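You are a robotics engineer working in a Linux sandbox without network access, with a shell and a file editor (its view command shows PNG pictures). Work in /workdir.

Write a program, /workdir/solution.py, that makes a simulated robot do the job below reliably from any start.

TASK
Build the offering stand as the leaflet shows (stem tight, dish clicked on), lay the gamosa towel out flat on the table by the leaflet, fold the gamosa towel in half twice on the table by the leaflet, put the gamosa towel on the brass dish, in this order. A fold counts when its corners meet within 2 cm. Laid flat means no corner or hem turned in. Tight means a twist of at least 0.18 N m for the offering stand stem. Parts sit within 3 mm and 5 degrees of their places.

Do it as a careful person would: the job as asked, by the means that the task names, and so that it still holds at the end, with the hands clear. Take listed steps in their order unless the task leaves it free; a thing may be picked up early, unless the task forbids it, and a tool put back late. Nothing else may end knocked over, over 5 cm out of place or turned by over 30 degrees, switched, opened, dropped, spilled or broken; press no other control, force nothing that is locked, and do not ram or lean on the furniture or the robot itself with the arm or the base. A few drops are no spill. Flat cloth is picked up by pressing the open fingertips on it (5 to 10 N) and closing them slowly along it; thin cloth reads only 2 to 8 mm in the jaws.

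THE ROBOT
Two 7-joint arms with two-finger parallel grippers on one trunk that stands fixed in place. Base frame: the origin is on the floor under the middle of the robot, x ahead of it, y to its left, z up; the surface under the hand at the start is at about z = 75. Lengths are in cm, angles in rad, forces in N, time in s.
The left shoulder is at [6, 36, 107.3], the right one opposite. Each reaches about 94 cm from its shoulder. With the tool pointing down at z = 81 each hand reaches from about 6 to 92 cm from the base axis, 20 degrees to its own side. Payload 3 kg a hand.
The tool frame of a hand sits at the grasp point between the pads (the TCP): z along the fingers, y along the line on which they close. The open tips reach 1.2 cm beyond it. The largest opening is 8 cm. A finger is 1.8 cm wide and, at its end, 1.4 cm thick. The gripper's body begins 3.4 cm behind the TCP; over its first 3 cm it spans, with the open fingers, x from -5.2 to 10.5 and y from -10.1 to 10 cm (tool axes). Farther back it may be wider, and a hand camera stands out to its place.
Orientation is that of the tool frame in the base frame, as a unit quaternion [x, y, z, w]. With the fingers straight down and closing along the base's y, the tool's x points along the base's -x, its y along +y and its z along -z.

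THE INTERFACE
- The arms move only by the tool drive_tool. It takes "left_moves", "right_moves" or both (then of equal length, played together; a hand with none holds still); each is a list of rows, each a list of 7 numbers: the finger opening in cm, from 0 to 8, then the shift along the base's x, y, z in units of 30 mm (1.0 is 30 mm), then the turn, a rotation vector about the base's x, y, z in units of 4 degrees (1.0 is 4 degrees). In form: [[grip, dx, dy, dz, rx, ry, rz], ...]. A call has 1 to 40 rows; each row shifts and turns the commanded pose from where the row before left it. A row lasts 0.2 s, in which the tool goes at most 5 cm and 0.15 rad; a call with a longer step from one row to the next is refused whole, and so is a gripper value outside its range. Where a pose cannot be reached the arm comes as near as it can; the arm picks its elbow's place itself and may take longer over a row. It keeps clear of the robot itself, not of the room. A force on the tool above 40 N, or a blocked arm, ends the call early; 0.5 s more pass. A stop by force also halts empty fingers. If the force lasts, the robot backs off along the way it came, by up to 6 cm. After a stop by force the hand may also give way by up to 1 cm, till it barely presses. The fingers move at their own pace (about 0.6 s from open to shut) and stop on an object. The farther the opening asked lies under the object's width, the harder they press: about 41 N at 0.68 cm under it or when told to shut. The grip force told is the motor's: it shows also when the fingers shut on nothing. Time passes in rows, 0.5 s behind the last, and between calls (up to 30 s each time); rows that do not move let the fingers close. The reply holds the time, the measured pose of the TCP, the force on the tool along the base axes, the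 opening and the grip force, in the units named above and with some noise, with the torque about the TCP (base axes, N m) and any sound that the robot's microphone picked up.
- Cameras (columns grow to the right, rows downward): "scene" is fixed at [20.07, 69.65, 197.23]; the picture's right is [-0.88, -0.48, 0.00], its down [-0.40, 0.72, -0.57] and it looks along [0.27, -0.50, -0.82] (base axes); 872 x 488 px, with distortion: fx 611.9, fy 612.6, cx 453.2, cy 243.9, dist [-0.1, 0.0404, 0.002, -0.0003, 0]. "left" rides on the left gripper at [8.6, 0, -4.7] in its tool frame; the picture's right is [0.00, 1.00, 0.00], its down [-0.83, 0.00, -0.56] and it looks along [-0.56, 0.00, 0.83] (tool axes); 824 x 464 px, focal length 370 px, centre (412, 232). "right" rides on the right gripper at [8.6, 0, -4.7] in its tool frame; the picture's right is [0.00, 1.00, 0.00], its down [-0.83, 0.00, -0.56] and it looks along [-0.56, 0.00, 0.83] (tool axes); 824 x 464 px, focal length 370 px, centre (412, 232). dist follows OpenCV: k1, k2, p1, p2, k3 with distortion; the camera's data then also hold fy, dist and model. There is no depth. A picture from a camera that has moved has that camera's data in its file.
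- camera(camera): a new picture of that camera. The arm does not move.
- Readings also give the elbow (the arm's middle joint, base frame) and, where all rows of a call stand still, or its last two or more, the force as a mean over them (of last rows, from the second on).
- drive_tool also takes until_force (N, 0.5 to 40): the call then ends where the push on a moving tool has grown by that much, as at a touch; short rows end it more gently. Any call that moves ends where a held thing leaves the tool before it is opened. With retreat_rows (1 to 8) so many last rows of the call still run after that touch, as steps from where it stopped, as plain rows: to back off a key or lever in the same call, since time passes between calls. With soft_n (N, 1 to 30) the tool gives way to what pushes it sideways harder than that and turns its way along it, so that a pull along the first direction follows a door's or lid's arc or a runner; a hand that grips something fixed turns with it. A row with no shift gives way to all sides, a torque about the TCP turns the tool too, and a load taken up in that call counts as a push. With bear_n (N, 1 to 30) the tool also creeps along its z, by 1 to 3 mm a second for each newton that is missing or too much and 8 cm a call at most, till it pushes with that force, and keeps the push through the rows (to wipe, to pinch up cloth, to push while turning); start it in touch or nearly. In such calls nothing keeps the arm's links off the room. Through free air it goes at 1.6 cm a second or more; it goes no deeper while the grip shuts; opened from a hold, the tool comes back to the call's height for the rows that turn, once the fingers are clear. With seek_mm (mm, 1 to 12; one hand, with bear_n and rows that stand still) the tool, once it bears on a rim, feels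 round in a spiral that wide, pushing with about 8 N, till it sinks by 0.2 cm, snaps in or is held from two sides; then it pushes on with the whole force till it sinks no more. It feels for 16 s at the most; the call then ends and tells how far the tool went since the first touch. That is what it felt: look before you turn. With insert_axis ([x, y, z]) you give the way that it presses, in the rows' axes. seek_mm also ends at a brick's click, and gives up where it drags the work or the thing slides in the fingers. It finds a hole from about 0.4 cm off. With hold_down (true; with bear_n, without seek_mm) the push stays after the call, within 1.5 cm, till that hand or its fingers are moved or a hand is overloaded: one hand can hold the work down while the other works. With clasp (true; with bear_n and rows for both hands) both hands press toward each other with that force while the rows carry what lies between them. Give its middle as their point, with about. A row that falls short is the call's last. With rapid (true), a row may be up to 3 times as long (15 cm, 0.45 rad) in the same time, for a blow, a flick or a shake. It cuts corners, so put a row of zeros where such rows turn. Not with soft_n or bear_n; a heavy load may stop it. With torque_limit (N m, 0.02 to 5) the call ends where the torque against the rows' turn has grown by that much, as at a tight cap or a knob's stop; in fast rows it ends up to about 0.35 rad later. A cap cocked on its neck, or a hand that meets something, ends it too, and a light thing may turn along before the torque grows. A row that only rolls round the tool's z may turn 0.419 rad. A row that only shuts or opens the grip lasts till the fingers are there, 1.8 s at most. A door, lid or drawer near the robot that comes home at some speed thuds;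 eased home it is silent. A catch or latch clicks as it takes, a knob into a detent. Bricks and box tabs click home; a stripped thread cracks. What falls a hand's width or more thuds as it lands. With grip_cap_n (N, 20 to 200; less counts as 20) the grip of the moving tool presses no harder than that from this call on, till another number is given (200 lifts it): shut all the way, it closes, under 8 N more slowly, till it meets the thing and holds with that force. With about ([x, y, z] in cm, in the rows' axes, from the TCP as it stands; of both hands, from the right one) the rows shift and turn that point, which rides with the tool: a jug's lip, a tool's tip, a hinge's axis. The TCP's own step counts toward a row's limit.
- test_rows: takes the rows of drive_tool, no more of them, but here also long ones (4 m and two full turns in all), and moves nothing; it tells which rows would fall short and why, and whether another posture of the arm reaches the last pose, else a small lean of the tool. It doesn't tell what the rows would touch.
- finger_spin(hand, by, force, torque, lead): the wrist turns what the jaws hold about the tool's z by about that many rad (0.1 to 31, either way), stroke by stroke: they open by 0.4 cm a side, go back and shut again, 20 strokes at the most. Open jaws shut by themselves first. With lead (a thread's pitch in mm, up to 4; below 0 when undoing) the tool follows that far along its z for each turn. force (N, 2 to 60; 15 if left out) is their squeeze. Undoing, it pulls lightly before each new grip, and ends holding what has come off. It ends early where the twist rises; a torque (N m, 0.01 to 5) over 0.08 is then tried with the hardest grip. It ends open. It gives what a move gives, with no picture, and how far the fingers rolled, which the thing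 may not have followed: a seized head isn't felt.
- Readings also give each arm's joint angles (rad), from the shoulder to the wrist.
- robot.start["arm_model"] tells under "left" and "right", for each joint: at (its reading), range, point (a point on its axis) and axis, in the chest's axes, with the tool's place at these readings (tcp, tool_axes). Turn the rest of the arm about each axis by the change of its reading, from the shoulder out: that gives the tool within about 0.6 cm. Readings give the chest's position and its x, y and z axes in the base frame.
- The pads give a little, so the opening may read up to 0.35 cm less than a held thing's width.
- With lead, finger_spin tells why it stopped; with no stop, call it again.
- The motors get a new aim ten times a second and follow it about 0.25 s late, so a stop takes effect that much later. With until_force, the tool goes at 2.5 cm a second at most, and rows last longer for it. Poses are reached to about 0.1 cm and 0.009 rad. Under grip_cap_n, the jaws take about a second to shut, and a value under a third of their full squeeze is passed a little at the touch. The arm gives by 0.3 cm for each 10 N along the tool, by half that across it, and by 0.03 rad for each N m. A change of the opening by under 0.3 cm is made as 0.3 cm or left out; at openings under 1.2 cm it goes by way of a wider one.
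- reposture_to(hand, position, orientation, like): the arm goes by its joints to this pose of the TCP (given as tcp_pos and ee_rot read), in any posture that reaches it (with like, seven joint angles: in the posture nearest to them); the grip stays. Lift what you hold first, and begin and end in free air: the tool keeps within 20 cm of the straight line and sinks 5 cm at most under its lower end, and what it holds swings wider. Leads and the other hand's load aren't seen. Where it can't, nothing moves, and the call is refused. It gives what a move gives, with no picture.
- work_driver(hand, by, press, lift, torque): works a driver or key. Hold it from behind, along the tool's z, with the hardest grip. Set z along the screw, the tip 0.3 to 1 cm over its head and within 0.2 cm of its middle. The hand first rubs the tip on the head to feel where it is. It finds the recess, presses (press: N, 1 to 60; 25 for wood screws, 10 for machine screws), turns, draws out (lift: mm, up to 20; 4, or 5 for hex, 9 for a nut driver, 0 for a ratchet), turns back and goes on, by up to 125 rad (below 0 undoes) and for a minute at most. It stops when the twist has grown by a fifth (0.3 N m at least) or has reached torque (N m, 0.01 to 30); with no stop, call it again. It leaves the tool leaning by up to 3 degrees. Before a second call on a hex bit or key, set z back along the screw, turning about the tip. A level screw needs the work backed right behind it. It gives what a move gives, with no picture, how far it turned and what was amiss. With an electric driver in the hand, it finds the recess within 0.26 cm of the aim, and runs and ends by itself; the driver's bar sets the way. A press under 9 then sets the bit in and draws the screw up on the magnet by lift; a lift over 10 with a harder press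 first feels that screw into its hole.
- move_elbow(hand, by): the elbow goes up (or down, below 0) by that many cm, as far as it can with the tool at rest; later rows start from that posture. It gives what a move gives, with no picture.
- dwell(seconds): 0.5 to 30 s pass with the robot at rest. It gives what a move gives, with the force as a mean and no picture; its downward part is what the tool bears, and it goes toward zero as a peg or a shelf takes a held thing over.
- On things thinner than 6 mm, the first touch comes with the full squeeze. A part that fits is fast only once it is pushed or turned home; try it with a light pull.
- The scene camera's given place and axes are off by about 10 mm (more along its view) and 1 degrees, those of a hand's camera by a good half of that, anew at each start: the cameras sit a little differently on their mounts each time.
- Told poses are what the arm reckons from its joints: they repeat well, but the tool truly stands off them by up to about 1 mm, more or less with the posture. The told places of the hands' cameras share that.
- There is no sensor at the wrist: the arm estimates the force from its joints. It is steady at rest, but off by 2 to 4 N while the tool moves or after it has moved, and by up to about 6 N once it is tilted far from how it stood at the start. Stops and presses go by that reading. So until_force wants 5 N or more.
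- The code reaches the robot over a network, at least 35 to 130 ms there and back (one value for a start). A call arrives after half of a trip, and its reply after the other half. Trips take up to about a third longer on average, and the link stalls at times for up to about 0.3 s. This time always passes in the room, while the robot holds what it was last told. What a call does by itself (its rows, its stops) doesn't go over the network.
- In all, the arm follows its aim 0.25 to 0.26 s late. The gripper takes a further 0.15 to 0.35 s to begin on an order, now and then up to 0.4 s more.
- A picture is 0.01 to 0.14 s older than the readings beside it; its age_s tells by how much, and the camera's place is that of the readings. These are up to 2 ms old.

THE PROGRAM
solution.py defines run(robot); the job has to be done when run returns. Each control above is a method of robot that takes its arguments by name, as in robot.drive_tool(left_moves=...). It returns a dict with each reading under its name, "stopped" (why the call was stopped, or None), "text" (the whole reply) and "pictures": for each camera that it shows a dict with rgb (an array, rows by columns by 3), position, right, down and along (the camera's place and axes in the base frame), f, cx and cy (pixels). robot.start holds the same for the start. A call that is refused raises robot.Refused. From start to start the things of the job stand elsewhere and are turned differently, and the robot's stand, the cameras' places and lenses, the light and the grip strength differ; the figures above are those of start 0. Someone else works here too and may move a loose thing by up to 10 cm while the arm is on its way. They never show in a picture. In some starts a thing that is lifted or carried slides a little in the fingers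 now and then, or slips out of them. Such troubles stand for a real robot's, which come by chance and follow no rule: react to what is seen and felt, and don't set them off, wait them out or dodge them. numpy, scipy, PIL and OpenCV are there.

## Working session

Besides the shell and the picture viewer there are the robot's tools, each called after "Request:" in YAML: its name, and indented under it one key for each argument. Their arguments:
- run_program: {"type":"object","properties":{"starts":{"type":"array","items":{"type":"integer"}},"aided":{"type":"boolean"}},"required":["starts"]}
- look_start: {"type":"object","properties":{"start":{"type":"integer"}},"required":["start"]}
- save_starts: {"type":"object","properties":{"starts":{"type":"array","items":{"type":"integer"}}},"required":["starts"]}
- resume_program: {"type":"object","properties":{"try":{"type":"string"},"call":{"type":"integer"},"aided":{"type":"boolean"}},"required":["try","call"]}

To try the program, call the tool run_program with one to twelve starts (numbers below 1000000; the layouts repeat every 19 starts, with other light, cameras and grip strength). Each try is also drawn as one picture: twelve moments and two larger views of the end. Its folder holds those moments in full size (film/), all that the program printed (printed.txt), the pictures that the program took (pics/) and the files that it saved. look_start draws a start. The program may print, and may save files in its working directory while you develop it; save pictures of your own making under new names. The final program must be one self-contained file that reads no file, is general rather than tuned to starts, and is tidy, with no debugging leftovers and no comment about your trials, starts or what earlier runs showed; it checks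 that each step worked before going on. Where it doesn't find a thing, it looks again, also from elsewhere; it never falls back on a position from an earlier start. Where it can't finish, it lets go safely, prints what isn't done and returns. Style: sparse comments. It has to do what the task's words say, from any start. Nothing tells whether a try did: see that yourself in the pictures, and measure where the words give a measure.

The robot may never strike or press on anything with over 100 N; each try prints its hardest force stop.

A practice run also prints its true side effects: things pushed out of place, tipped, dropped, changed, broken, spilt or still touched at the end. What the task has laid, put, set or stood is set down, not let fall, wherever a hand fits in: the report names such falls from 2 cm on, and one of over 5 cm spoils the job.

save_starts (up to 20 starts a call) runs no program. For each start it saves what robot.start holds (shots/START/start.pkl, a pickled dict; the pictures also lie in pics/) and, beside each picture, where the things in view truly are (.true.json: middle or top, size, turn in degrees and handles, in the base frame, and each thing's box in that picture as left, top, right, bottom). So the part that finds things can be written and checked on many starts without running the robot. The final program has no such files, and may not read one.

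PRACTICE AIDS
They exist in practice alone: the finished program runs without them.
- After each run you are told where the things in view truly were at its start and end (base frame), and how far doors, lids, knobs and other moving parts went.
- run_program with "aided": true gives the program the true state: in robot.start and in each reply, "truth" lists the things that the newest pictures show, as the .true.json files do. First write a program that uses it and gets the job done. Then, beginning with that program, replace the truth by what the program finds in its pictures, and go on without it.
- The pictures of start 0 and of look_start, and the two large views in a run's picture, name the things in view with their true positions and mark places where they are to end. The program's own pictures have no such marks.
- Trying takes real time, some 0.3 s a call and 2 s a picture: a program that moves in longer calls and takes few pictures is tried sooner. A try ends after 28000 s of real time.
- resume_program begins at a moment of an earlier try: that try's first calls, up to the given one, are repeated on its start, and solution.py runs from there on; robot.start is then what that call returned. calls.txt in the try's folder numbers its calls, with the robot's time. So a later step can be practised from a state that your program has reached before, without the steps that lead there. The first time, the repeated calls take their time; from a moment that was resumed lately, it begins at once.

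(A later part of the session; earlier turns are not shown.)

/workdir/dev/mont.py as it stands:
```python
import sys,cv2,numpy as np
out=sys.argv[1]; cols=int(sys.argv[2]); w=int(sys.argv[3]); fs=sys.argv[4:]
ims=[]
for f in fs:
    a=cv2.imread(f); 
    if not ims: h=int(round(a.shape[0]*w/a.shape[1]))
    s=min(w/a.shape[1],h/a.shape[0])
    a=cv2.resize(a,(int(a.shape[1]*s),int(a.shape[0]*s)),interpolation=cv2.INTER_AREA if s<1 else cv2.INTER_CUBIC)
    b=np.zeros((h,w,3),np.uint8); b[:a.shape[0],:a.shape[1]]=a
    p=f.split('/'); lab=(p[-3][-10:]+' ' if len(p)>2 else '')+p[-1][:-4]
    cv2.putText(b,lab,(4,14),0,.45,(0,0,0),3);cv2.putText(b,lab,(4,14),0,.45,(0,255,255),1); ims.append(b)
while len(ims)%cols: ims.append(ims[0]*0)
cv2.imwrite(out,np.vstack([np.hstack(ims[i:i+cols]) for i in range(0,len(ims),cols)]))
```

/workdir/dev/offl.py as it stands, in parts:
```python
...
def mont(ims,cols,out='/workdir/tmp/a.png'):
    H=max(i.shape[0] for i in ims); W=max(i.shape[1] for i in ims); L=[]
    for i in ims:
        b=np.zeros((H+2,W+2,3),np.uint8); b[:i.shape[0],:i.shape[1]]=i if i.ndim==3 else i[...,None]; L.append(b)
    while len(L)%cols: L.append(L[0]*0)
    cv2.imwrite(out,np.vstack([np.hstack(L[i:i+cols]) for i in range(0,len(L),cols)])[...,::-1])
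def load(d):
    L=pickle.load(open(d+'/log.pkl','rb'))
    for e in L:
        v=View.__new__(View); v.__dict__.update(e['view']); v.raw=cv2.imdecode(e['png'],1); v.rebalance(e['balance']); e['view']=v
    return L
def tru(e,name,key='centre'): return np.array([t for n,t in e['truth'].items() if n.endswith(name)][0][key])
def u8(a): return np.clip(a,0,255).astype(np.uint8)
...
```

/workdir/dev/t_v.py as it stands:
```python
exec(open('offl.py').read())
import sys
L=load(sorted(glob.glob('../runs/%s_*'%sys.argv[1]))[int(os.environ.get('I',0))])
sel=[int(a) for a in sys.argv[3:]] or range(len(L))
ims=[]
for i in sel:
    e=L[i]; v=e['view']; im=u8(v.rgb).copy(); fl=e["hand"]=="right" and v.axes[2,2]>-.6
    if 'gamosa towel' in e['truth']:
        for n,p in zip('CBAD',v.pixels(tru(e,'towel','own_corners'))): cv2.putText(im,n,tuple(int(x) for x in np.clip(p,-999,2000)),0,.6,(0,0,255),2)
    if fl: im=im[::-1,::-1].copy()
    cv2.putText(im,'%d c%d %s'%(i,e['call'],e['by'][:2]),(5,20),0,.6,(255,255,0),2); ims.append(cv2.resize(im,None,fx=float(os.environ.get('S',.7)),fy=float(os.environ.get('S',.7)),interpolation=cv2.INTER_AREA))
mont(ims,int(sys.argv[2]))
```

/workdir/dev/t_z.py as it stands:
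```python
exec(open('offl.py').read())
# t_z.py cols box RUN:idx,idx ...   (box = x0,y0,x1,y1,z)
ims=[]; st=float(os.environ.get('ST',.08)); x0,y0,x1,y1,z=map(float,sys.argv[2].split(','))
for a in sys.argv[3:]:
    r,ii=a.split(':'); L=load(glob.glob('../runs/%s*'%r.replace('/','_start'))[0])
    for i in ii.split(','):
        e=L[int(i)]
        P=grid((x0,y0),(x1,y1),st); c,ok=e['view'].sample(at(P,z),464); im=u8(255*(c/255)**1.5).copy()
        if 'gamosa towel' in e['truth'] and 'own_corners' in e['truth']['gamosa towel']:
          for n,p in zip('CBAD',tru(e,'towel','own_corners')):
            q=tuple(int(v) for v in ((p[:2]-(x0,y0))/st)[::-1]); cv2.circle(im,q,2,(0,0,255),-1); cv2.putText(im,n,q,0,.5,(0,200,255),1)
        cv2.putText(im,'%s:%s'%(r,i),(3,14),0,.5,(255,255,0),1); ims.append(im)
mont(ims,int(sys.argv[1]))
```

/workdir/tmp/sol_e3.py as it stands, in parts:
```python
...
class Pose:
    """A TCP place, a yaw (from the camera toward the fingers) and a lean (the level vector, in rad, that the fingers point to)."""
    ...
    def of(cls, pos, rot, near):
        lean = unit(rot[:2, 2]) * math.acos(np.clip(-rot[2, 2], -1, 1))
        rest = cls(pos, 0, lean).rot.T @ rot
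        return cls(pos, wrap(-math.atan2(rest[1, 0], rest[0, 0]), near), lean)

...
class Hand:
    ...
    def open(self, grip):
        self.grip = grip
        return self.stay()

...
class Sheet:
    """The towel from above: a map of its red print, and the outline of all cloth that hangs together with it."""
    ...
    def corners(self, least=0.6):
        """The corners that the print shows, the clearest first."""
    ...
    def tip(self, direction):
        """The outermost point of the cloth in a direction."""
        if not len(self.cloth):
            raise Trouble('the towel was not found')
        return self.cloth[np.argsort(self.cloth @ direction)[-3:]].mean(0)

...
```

View /workdir/tmp/a.png

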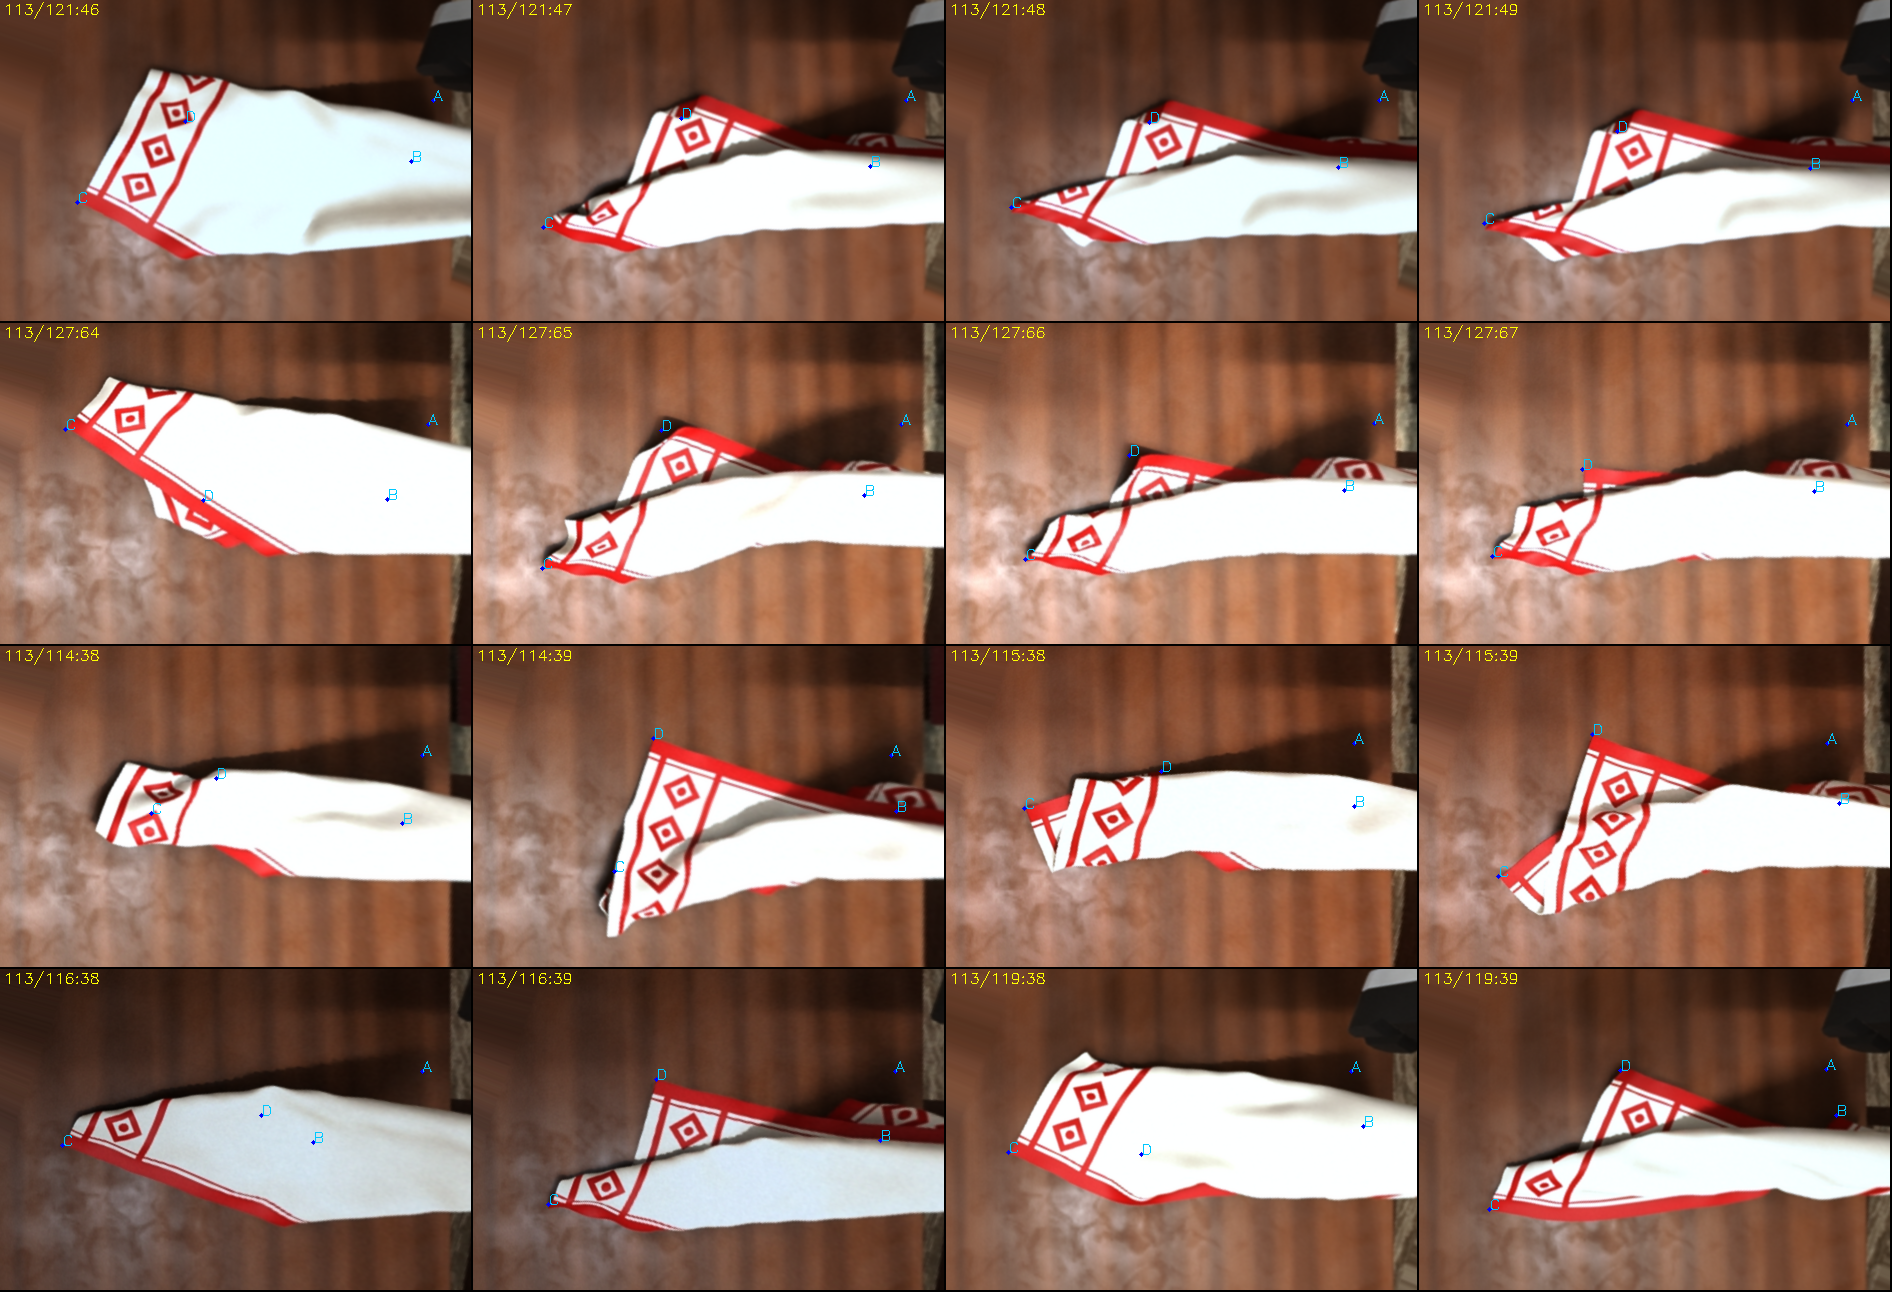

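```bash
cd /workdir/dev; ST=.1 python3 t_z.py 4 ' -3,-9,35,45,75.1' 113/115:36,41,44 113/119:41 113/116:42,44,43 113/114:36; cat > /tmp/t.py <<'EOF'
exec(open('offl.py').read())
L=load('../runs/113_start115'); s=Sheet(L[44]['view']); c=s.corners()
print([s.tip(d) for d in ((-1, 1), (-1, -1), (1, -1), (1, 1))],[k.tip for k in c])
EOF
python3 /tmp/t.py
```

```text
[array([ 2.46, 38.12]), array([ 2.83, -3.5 ]), array([29.33, -3.58]), array([28.83, 37.83])] [array([29.45, -3.8 ]), array([29.07, 38.15]), array([ 2.6 , 38.23]), array([ 2.9 , -3.58])]
```

View /workdir/tmp/a.png

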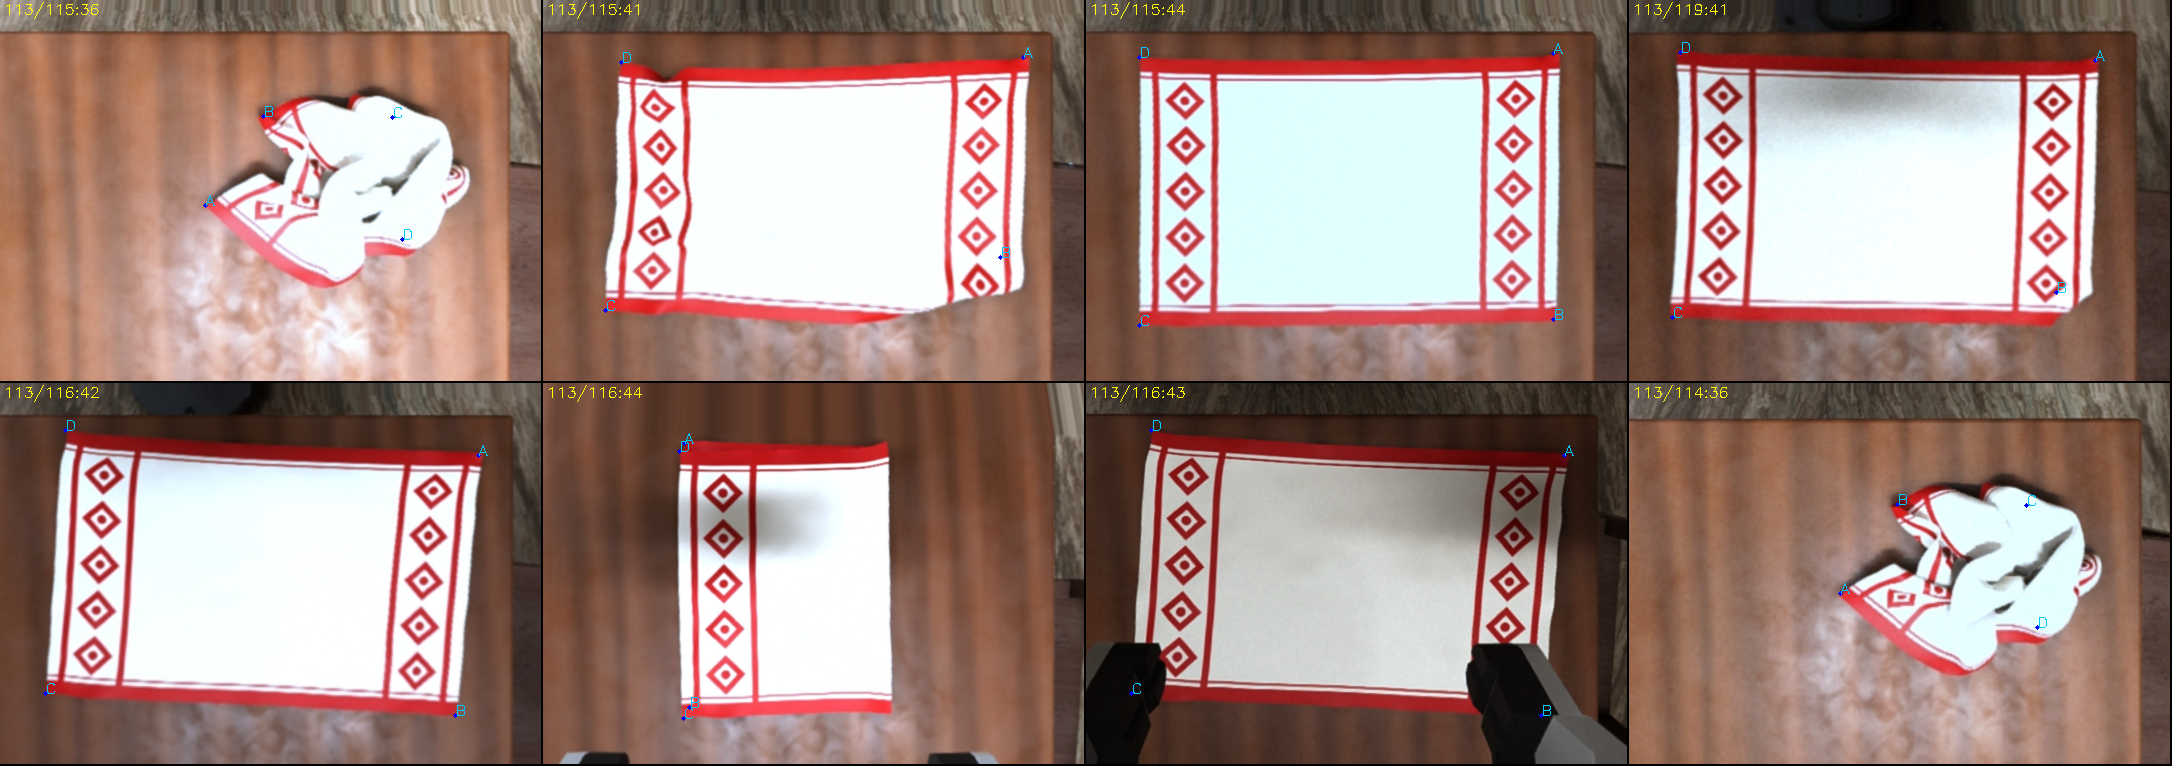

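```bash
cd /workdir/dev; cat > /tmp/t.py <<'EOF'
exec(open('offl.py').read())
L=load('../runs/113_start115'); s=Sheet(L[44]['view']); c=s.corners()
ims=[cv2.resize(u8(s.mask*255.),None,fx=1.2,fy=1.2)]
for f in glob.glob('../runs/113_start119/film/*')+glob.glob('../runs/113_start115/film/*'): print(f[-22:],end=' ')
ims+=[cv2.imread(f)[...,::-1] for f in sorted(glob.glob('../runs/113_start119/film/*'))[-1:]]
a=cv2.imread('../runs/113_start119/film.png')[...,::-1]; ims+=[a[620:,:640],a[620:,640:]]
mont(ims,2)
EOF
python3 /tmp/t.py
```

```text
rt119/film/09_402s.png art119/film/02_63s.png rt119/film/07_257s.png rt119/film/06_203s.png rt119/film/05_168s.png rt119/film/04_134s.png tart119/film/00_0s.png rt119/film/11_527s.png art119/film/01_27s.png art119/film/03_88s.png rt119/film/08_326s.png rt119/film/10_472s.png art115/film/03_83s.png rt115/film/10_435s.png art115/film/02_50s.png rt115/film/09_365s.png rt115/film/06_177s.png rt115/film/04_108s.png rt115/film/05_140s.png tart115/film/00_0s.png rt115/film/07_224s.png art115/film/01_25s.png rt115/film/08_280s.png rt115/film/11_515s.png 
```

View /workdir/tmp/a.png

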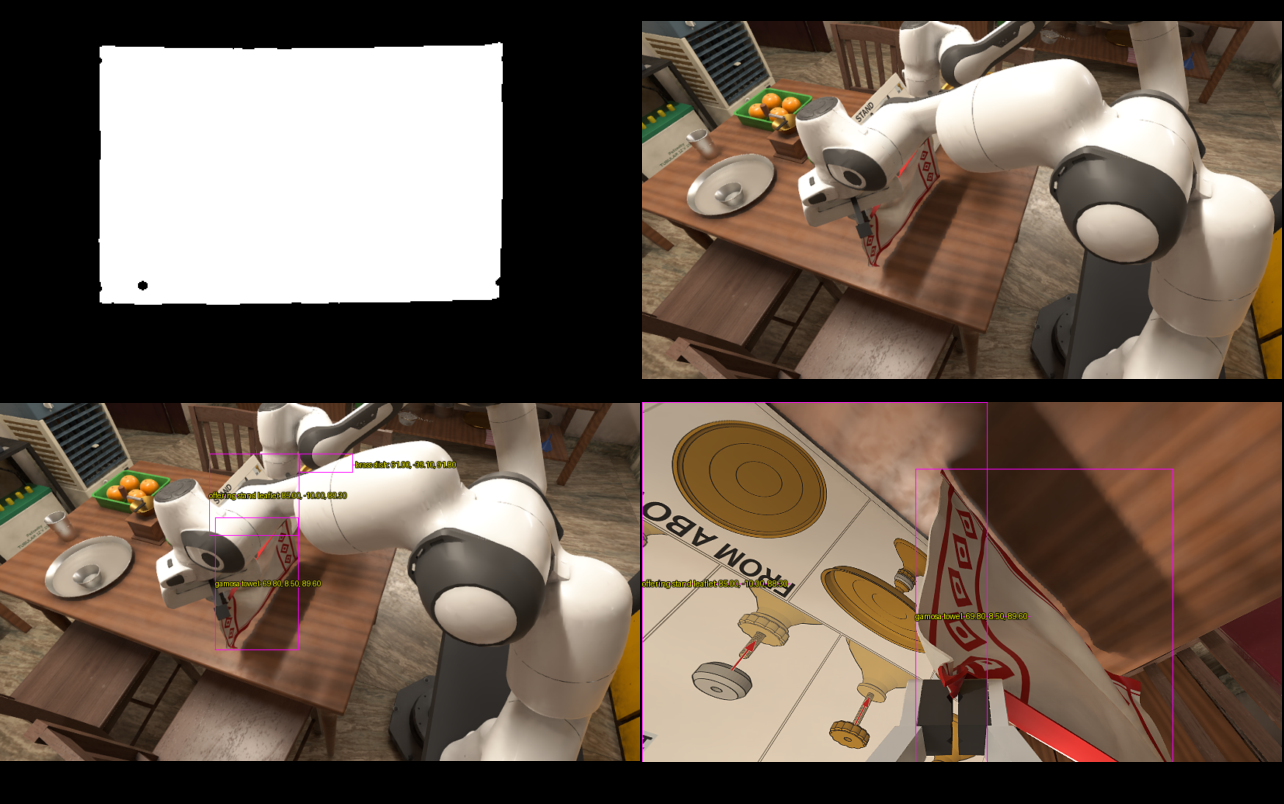

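```bash
cd /workdir/runs; for s in 115 116 119; do echo $s; ls 113_start$s/film | tail -4 | tr '\n' ' '; awk '$1>=190' 113_start$s/calls.txt | awk '{printf "%s:%d%s ", $1,$2,($4=="drive_tool"?"":substr($4,1,1))}'; echo; done; python3 ../dev/mont.py ../tmp/a.png 3 640 113_start119/film/09* 113_start119/film/10* 113_start116/film/09* 113_start116/film/10* 113_start115/film/09* 113_start115/film/10*
```

```text
115
08_280s.png 09_365s.png 10_435s.png 11_515s.png 190:301d 191:307 192:311 193:311c 194:314 195:314 196:315 197:318 198:326 199:327 200:330 201:337 202:342 203:344 204:345 205:345c 206:347 207:347c 208:350 209:350c 210:351 211:352 212:353 213:356 214:363 215:365 216:368 217:369 218:369 219:370 220:371 221:372 222:372 223:373 224:374 225:375 226:375 227:376 228:377 229:378 230:378 231:379 232:380 233:381 234:382 235:384 236:386d 237:391 238:394 239:395 240:396 241:397 242:399 243:400 244:402 245:404 246:405 247:409 248:409t 249:410 250:411r 251:411c 252:414 253:414c 254:417 255:417c 256:420 257:420 258:423 259:431 260:432 261:435 262:435c 263:437 264:438 265:441 266:453 267:454 268:457 269:458 270:459 271:460 272:460 273:461 274:464 275:465d 276:470 277:473 278:474 279:476 280:476 281:478 282:480 283:481 284:482 285:484 286:486 287:486t 288:488 289:489r 290:489c 291:491 292:491c 293:494 294:494c 295:496 296:497 297:498 298:498 299:501 300:505 301:506 302:509 303:509c 304:511 305:512 306:514 
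116
08_314s.png 09_379s.png 10_459s.png 11_531s.png 190:313c 191:317 192:317c 193:319 194:320 195:321 196:324 197:327 198:328 199:333 200:335d 201:341 202:345 203:345c 204:348 205:349 206:349 207:350 208:353 209:361 210:362 211:365 212:370 213:375 214:377 215:378 216:379c 217:380 218:380c 219:383 220:383c 221:385 222:385 223:386 224:389 225:393 226:394 227:395 228:396c 229:397 230:398 231:401 232:409 233:410 234:413 235:414 236:415 237:416 238:416 239:417 240:418 241:419 242:419 243:420 244:421 245:422 246:423 247:424 248:424 249:425 250:426 251:427 252:428 253:428 254:429 255:432 256:433d 257:438 258:441 259:442 260:444 261:444 262:446 263:448 264:448 265:450 266:452 267:455 268:455t 269:457 270:459r 271:459c 272:462 273:462c 274:464 275:468 276:468c 277:470 278:472 279:473 280:474 281:476 282:478 283:478 284:479 285:480 286:482 287:490 288:491 289:500 290:502d 291:510 292:511 293:514 294:514t 295:515 296:518r 297:518c 298:519 299:520c 300:525 301:526 302:527 303:528 304:530 
119
08_326s.png 09_402s.png 10_472s.png 11_527s.png 190:341 191:341c 192:345 193:345c 194:347 195:348 196:349 197:352 198:355 199:356 200:361 201:363d 202:369 203:372 204:372c 205:375 206:376 207:377 208:380 209:384 210:385 211:387 212:392 213:398 214:399 215:401 216:401c 217:403 218:403c 219:406 220:406c 221:408 222:409 223:410 224:411 225:414 226:422 227:423 228:426 229:427 230:428 231:429 232:430 233:430 234:431 235:432 236:433 237:434 238:435 239:435 240:436 241:437 242:438 243:439 244:440 245:440 246:441 247:442 248:443 249:444 250:446 251:448d 252:453 253:456 254:457 255:458 256:459 257:461 258:463 259:464 260:466 261:467 262:470 263:470t 264:471 265:473r 266:473c 267:476 268:476c 269:480 270:480c 271:482 272:482 273:483 274:484 275:487 276:495 277:497 278:499 279:499c 280:502 281:502 282:503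 283:506 284:514 285:515 286:518 287:519 288:520 289:521 290:522 291:522 292:525 293:527d 
```

View /workdir/tmp/a.png

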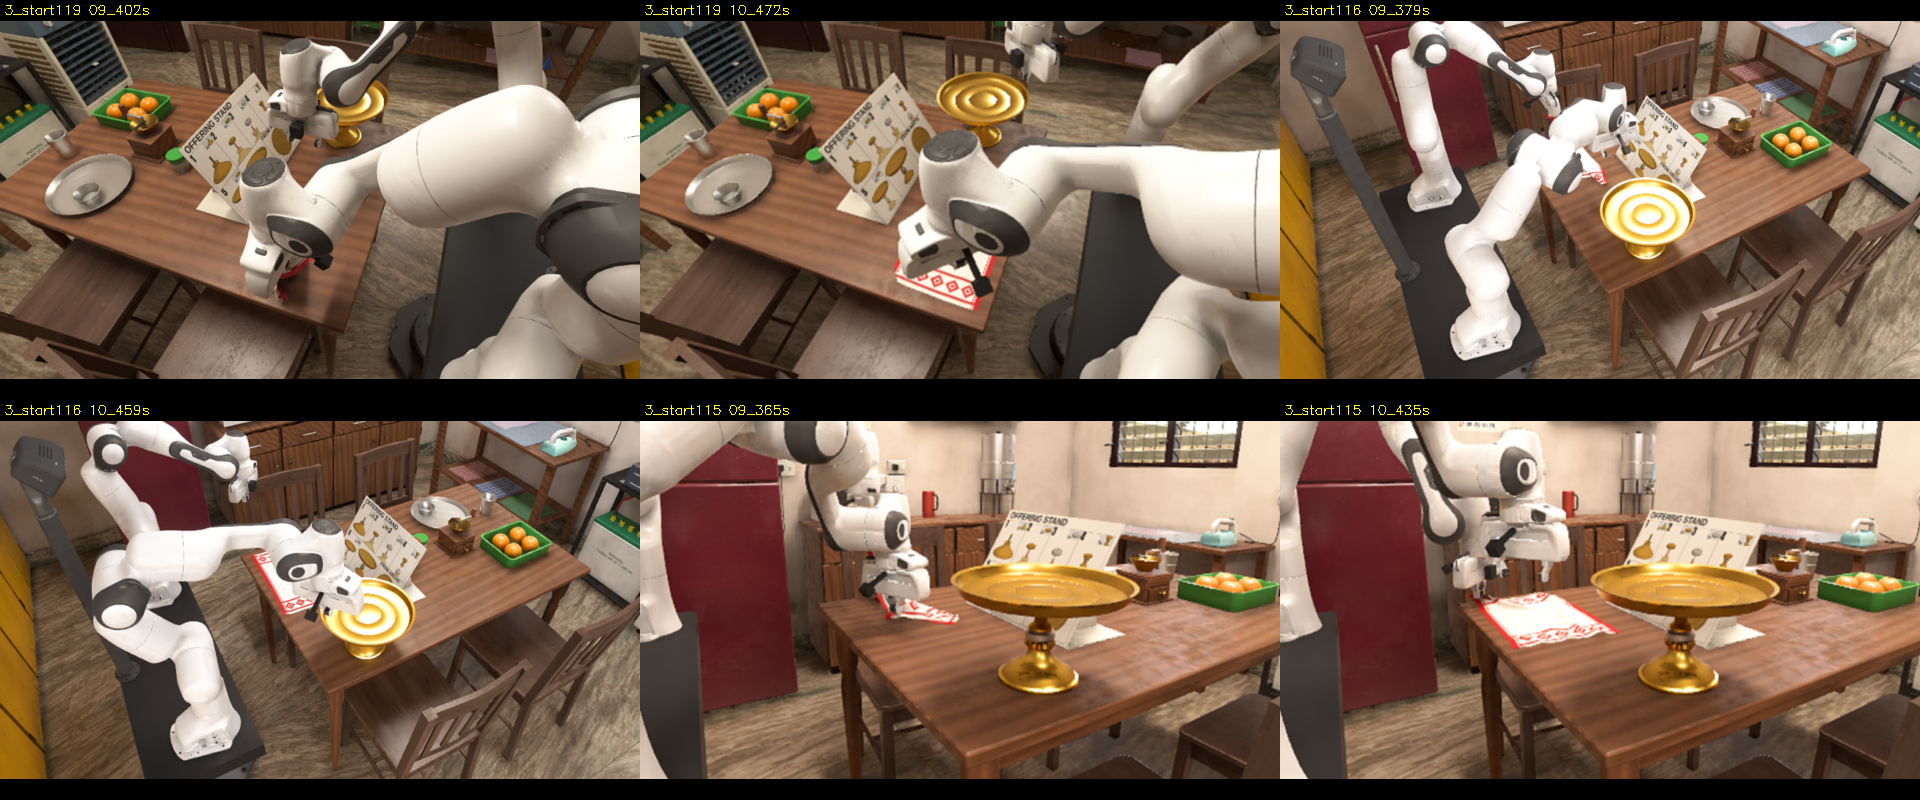

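```bash
cd /workdir/dev; cat > /tmp/t.py <<'EOF'
exec(open('offl.py').read())
for r in ('123','116'):
  L=load('../runs/113_start'+r)
  for e in L:
    if e['by'][0] in('tighten','over_rod'):
        print(r,e['call'],e['by'][0],e['pos'],'foot',tru(e,'foot'),'stem',tru(e,'stem'), [t.get('turn',t.get('yaw')) for n,t in e['truth'].items() if n.endswith('stem') or n.endswith('foot')], 'yaw %.0f'%math.degrees(Pose.of(e['pos'],e['rot'],0).yaw))
print(L[20]['truth']['offering stand stem'])
EOF
python3 /tmp/t.py; awk '$1>=107' ../runs/113_start123/calls.txt | awk '{printf "%s:%.1f%s ", $1,$2,($4=="drive_tool"?"":substr($4,1,1))}'; S=.55 I=5 python3 t_v.py 113 3 22 25 26 27 20 21
```

```text
123 33 over_rod [ 22.57 -30.52  88.07] foot [ 22.5 -30.5  80.3] stem [  3.8 -38.   77.4] [-90.0, -171.0] yaw 59
123 59 over_rod [ 22.84 -31.05  88.12] foot [ 22.6 -31.1  80.3] stem [  3.8 -38.   77.4] [-90.0, -171.0] yaw 24
123 107 over_rod [ 22.77 -31.14  92.55] foot [ 22.6 -31.2  80.3] stem [ 22.6 -31.3  89.8] [-90.0, -98.0] yaw 35
123 112 tighten [ 22.62 -31.12  93.68] foot [ 22.6 -31.2  80.3] stem [ 22.6 -31.2  88.5] [-90.0, -98.0] yaw 170
123 119 tighten [ 22.54 -31.37  92.87] foot [ 22.6 -31.4  80.3] stem [ 22.6 -31.4  88.4] [-90.0, -8.0] yaw 170
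123 127 tighten [ 22.51 -31.45  92.66] foot [ 22.5 -31.5  80.3] stem [ 22.5 -31.5  88.3] [-91.0, 83.0] yaw 170
123 136 tighten [ 22.49 -31.55  92.61] foot [ 22.5 -31.5  80.3] stem [ 22.5 -31.5  88.2] [-91.0, 175.0] yaw 169
123 145 tighten [ 22.57 -31.57  92.51] foot [ 22.6 -31.5  80.3] stem [ 22.6 -31.5  88. ] [-91.0, -95.0] yaw 169
123 152 tighten [ 22.49 -31.64  92.5 ] foot [ 22.5 -31.7  80.3] stem [ 22.5 -31.7  87.9] [-91.0, -3.0] yaw 169
116 31 over_rod [ 22.39 -30.45  88.09] foot [ 22.5 -30.5  80.3] stem [  6.5 -37.4  77.4] [-90.0, -170.0] yaw 63
116 54 over_rod [ 22.41 -30.58  88.24] foot [ 22.4 -30.6  80.3] stem [  6.5 -37.4  77.4] [-90.0, -170.0] yaw -65
116 91 over_rod [ 22.26 -30.63  92.49] foot [ 21.9 -30.1  80.3] stem [ 22.3 -30.6  89.8] [-89.0, -122.0] yaw 45
116 96 tighten [ 21.82 -30.21  93.73] foot [ 21.9 -30.2  80.3] stem [ 21.9 -30.2  88.5] [-89.0, -122.0] yaw 176
116 103 tighten [ 21.77 -30.21  92.48] foot [ 21.9 -30.2  80.3] stem [ 21.9 -30.2  88.4] [-89.0, -31.0] yaw 176
116 110 tighten [ 21.82 -30.17  92.44] foot [ 22.  -30.3  80.3] stem [ 22.  -30.3  88.3] [-89.0, 59.0] yaw 176
116 118 tighten [ 21.85 -30.35  92.35] foot [ 22.  -30.3  80.3] stem [ 22.  -30.3  88.2] [-89.0, 150.0] yaw 176
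116 127 tighten [ 21.82 -29.91  92.31] foot [ 22.  -30.3  80.3] stem [ 22.  -30.3  88. ] [-89.0, -120.0] yaw 176
116 134 tighten [ 21.89 -30.21  92.22] foot [ 22.  -30.3  80.3] stem [ 22.  -30.3  87.9] [-89.0, -30.0] yaw 176
116 142 tighten [ 22.   -30.28  93.2 ] foot [ 22.  -30.3  80.3] stem [ 22.  -30.3  87.9] [-87.0, -146.0] yaw 104
{'name': 'offering stand stem', 'centre': array([  6. , -36.2,  78.3]), 'size': [5.4, 5.4, 6.6], 'yaw': -121.0, 'tilt': 0, 'foot_top_z': [75.0, 81.6]}
107:135.7c 108:136.6 109:138.7 110:139.7 111:143.8 112:143.9c 113:145.5 114:146.3 115:148.0 116:151.8 117:153.3 118:160.9 119:161.0c 120:162.4 121:163.2 122:163.9 123:165.8 124:169.6 125:171.4 126:179.0 127:179.0c 128:180.4 129:181.2 130:182.0 131:182.7 132:184.4 133:188.2 134:190.2 135:197.8 136:197.9c 137:199.3 138:200.0 139:200.8 140:201.6 141:202.7 142:207.8 143:209.8 144:217.4 145:217.5c 146:218.9 147:219.7 148:221.3 149:225.1 150:226.7 151:234.3 152:234.3c 153:235.8 154:236.5 155:238.2 156:240.5 157:242.3 158:243.7 159:245.4 160:246.8 161:247.8 162:248.9 163:249.9 164:251.2 165:252.0 166:252.8r 167:254.0 168:254.1t 169:256.2 170:257.7r 
```

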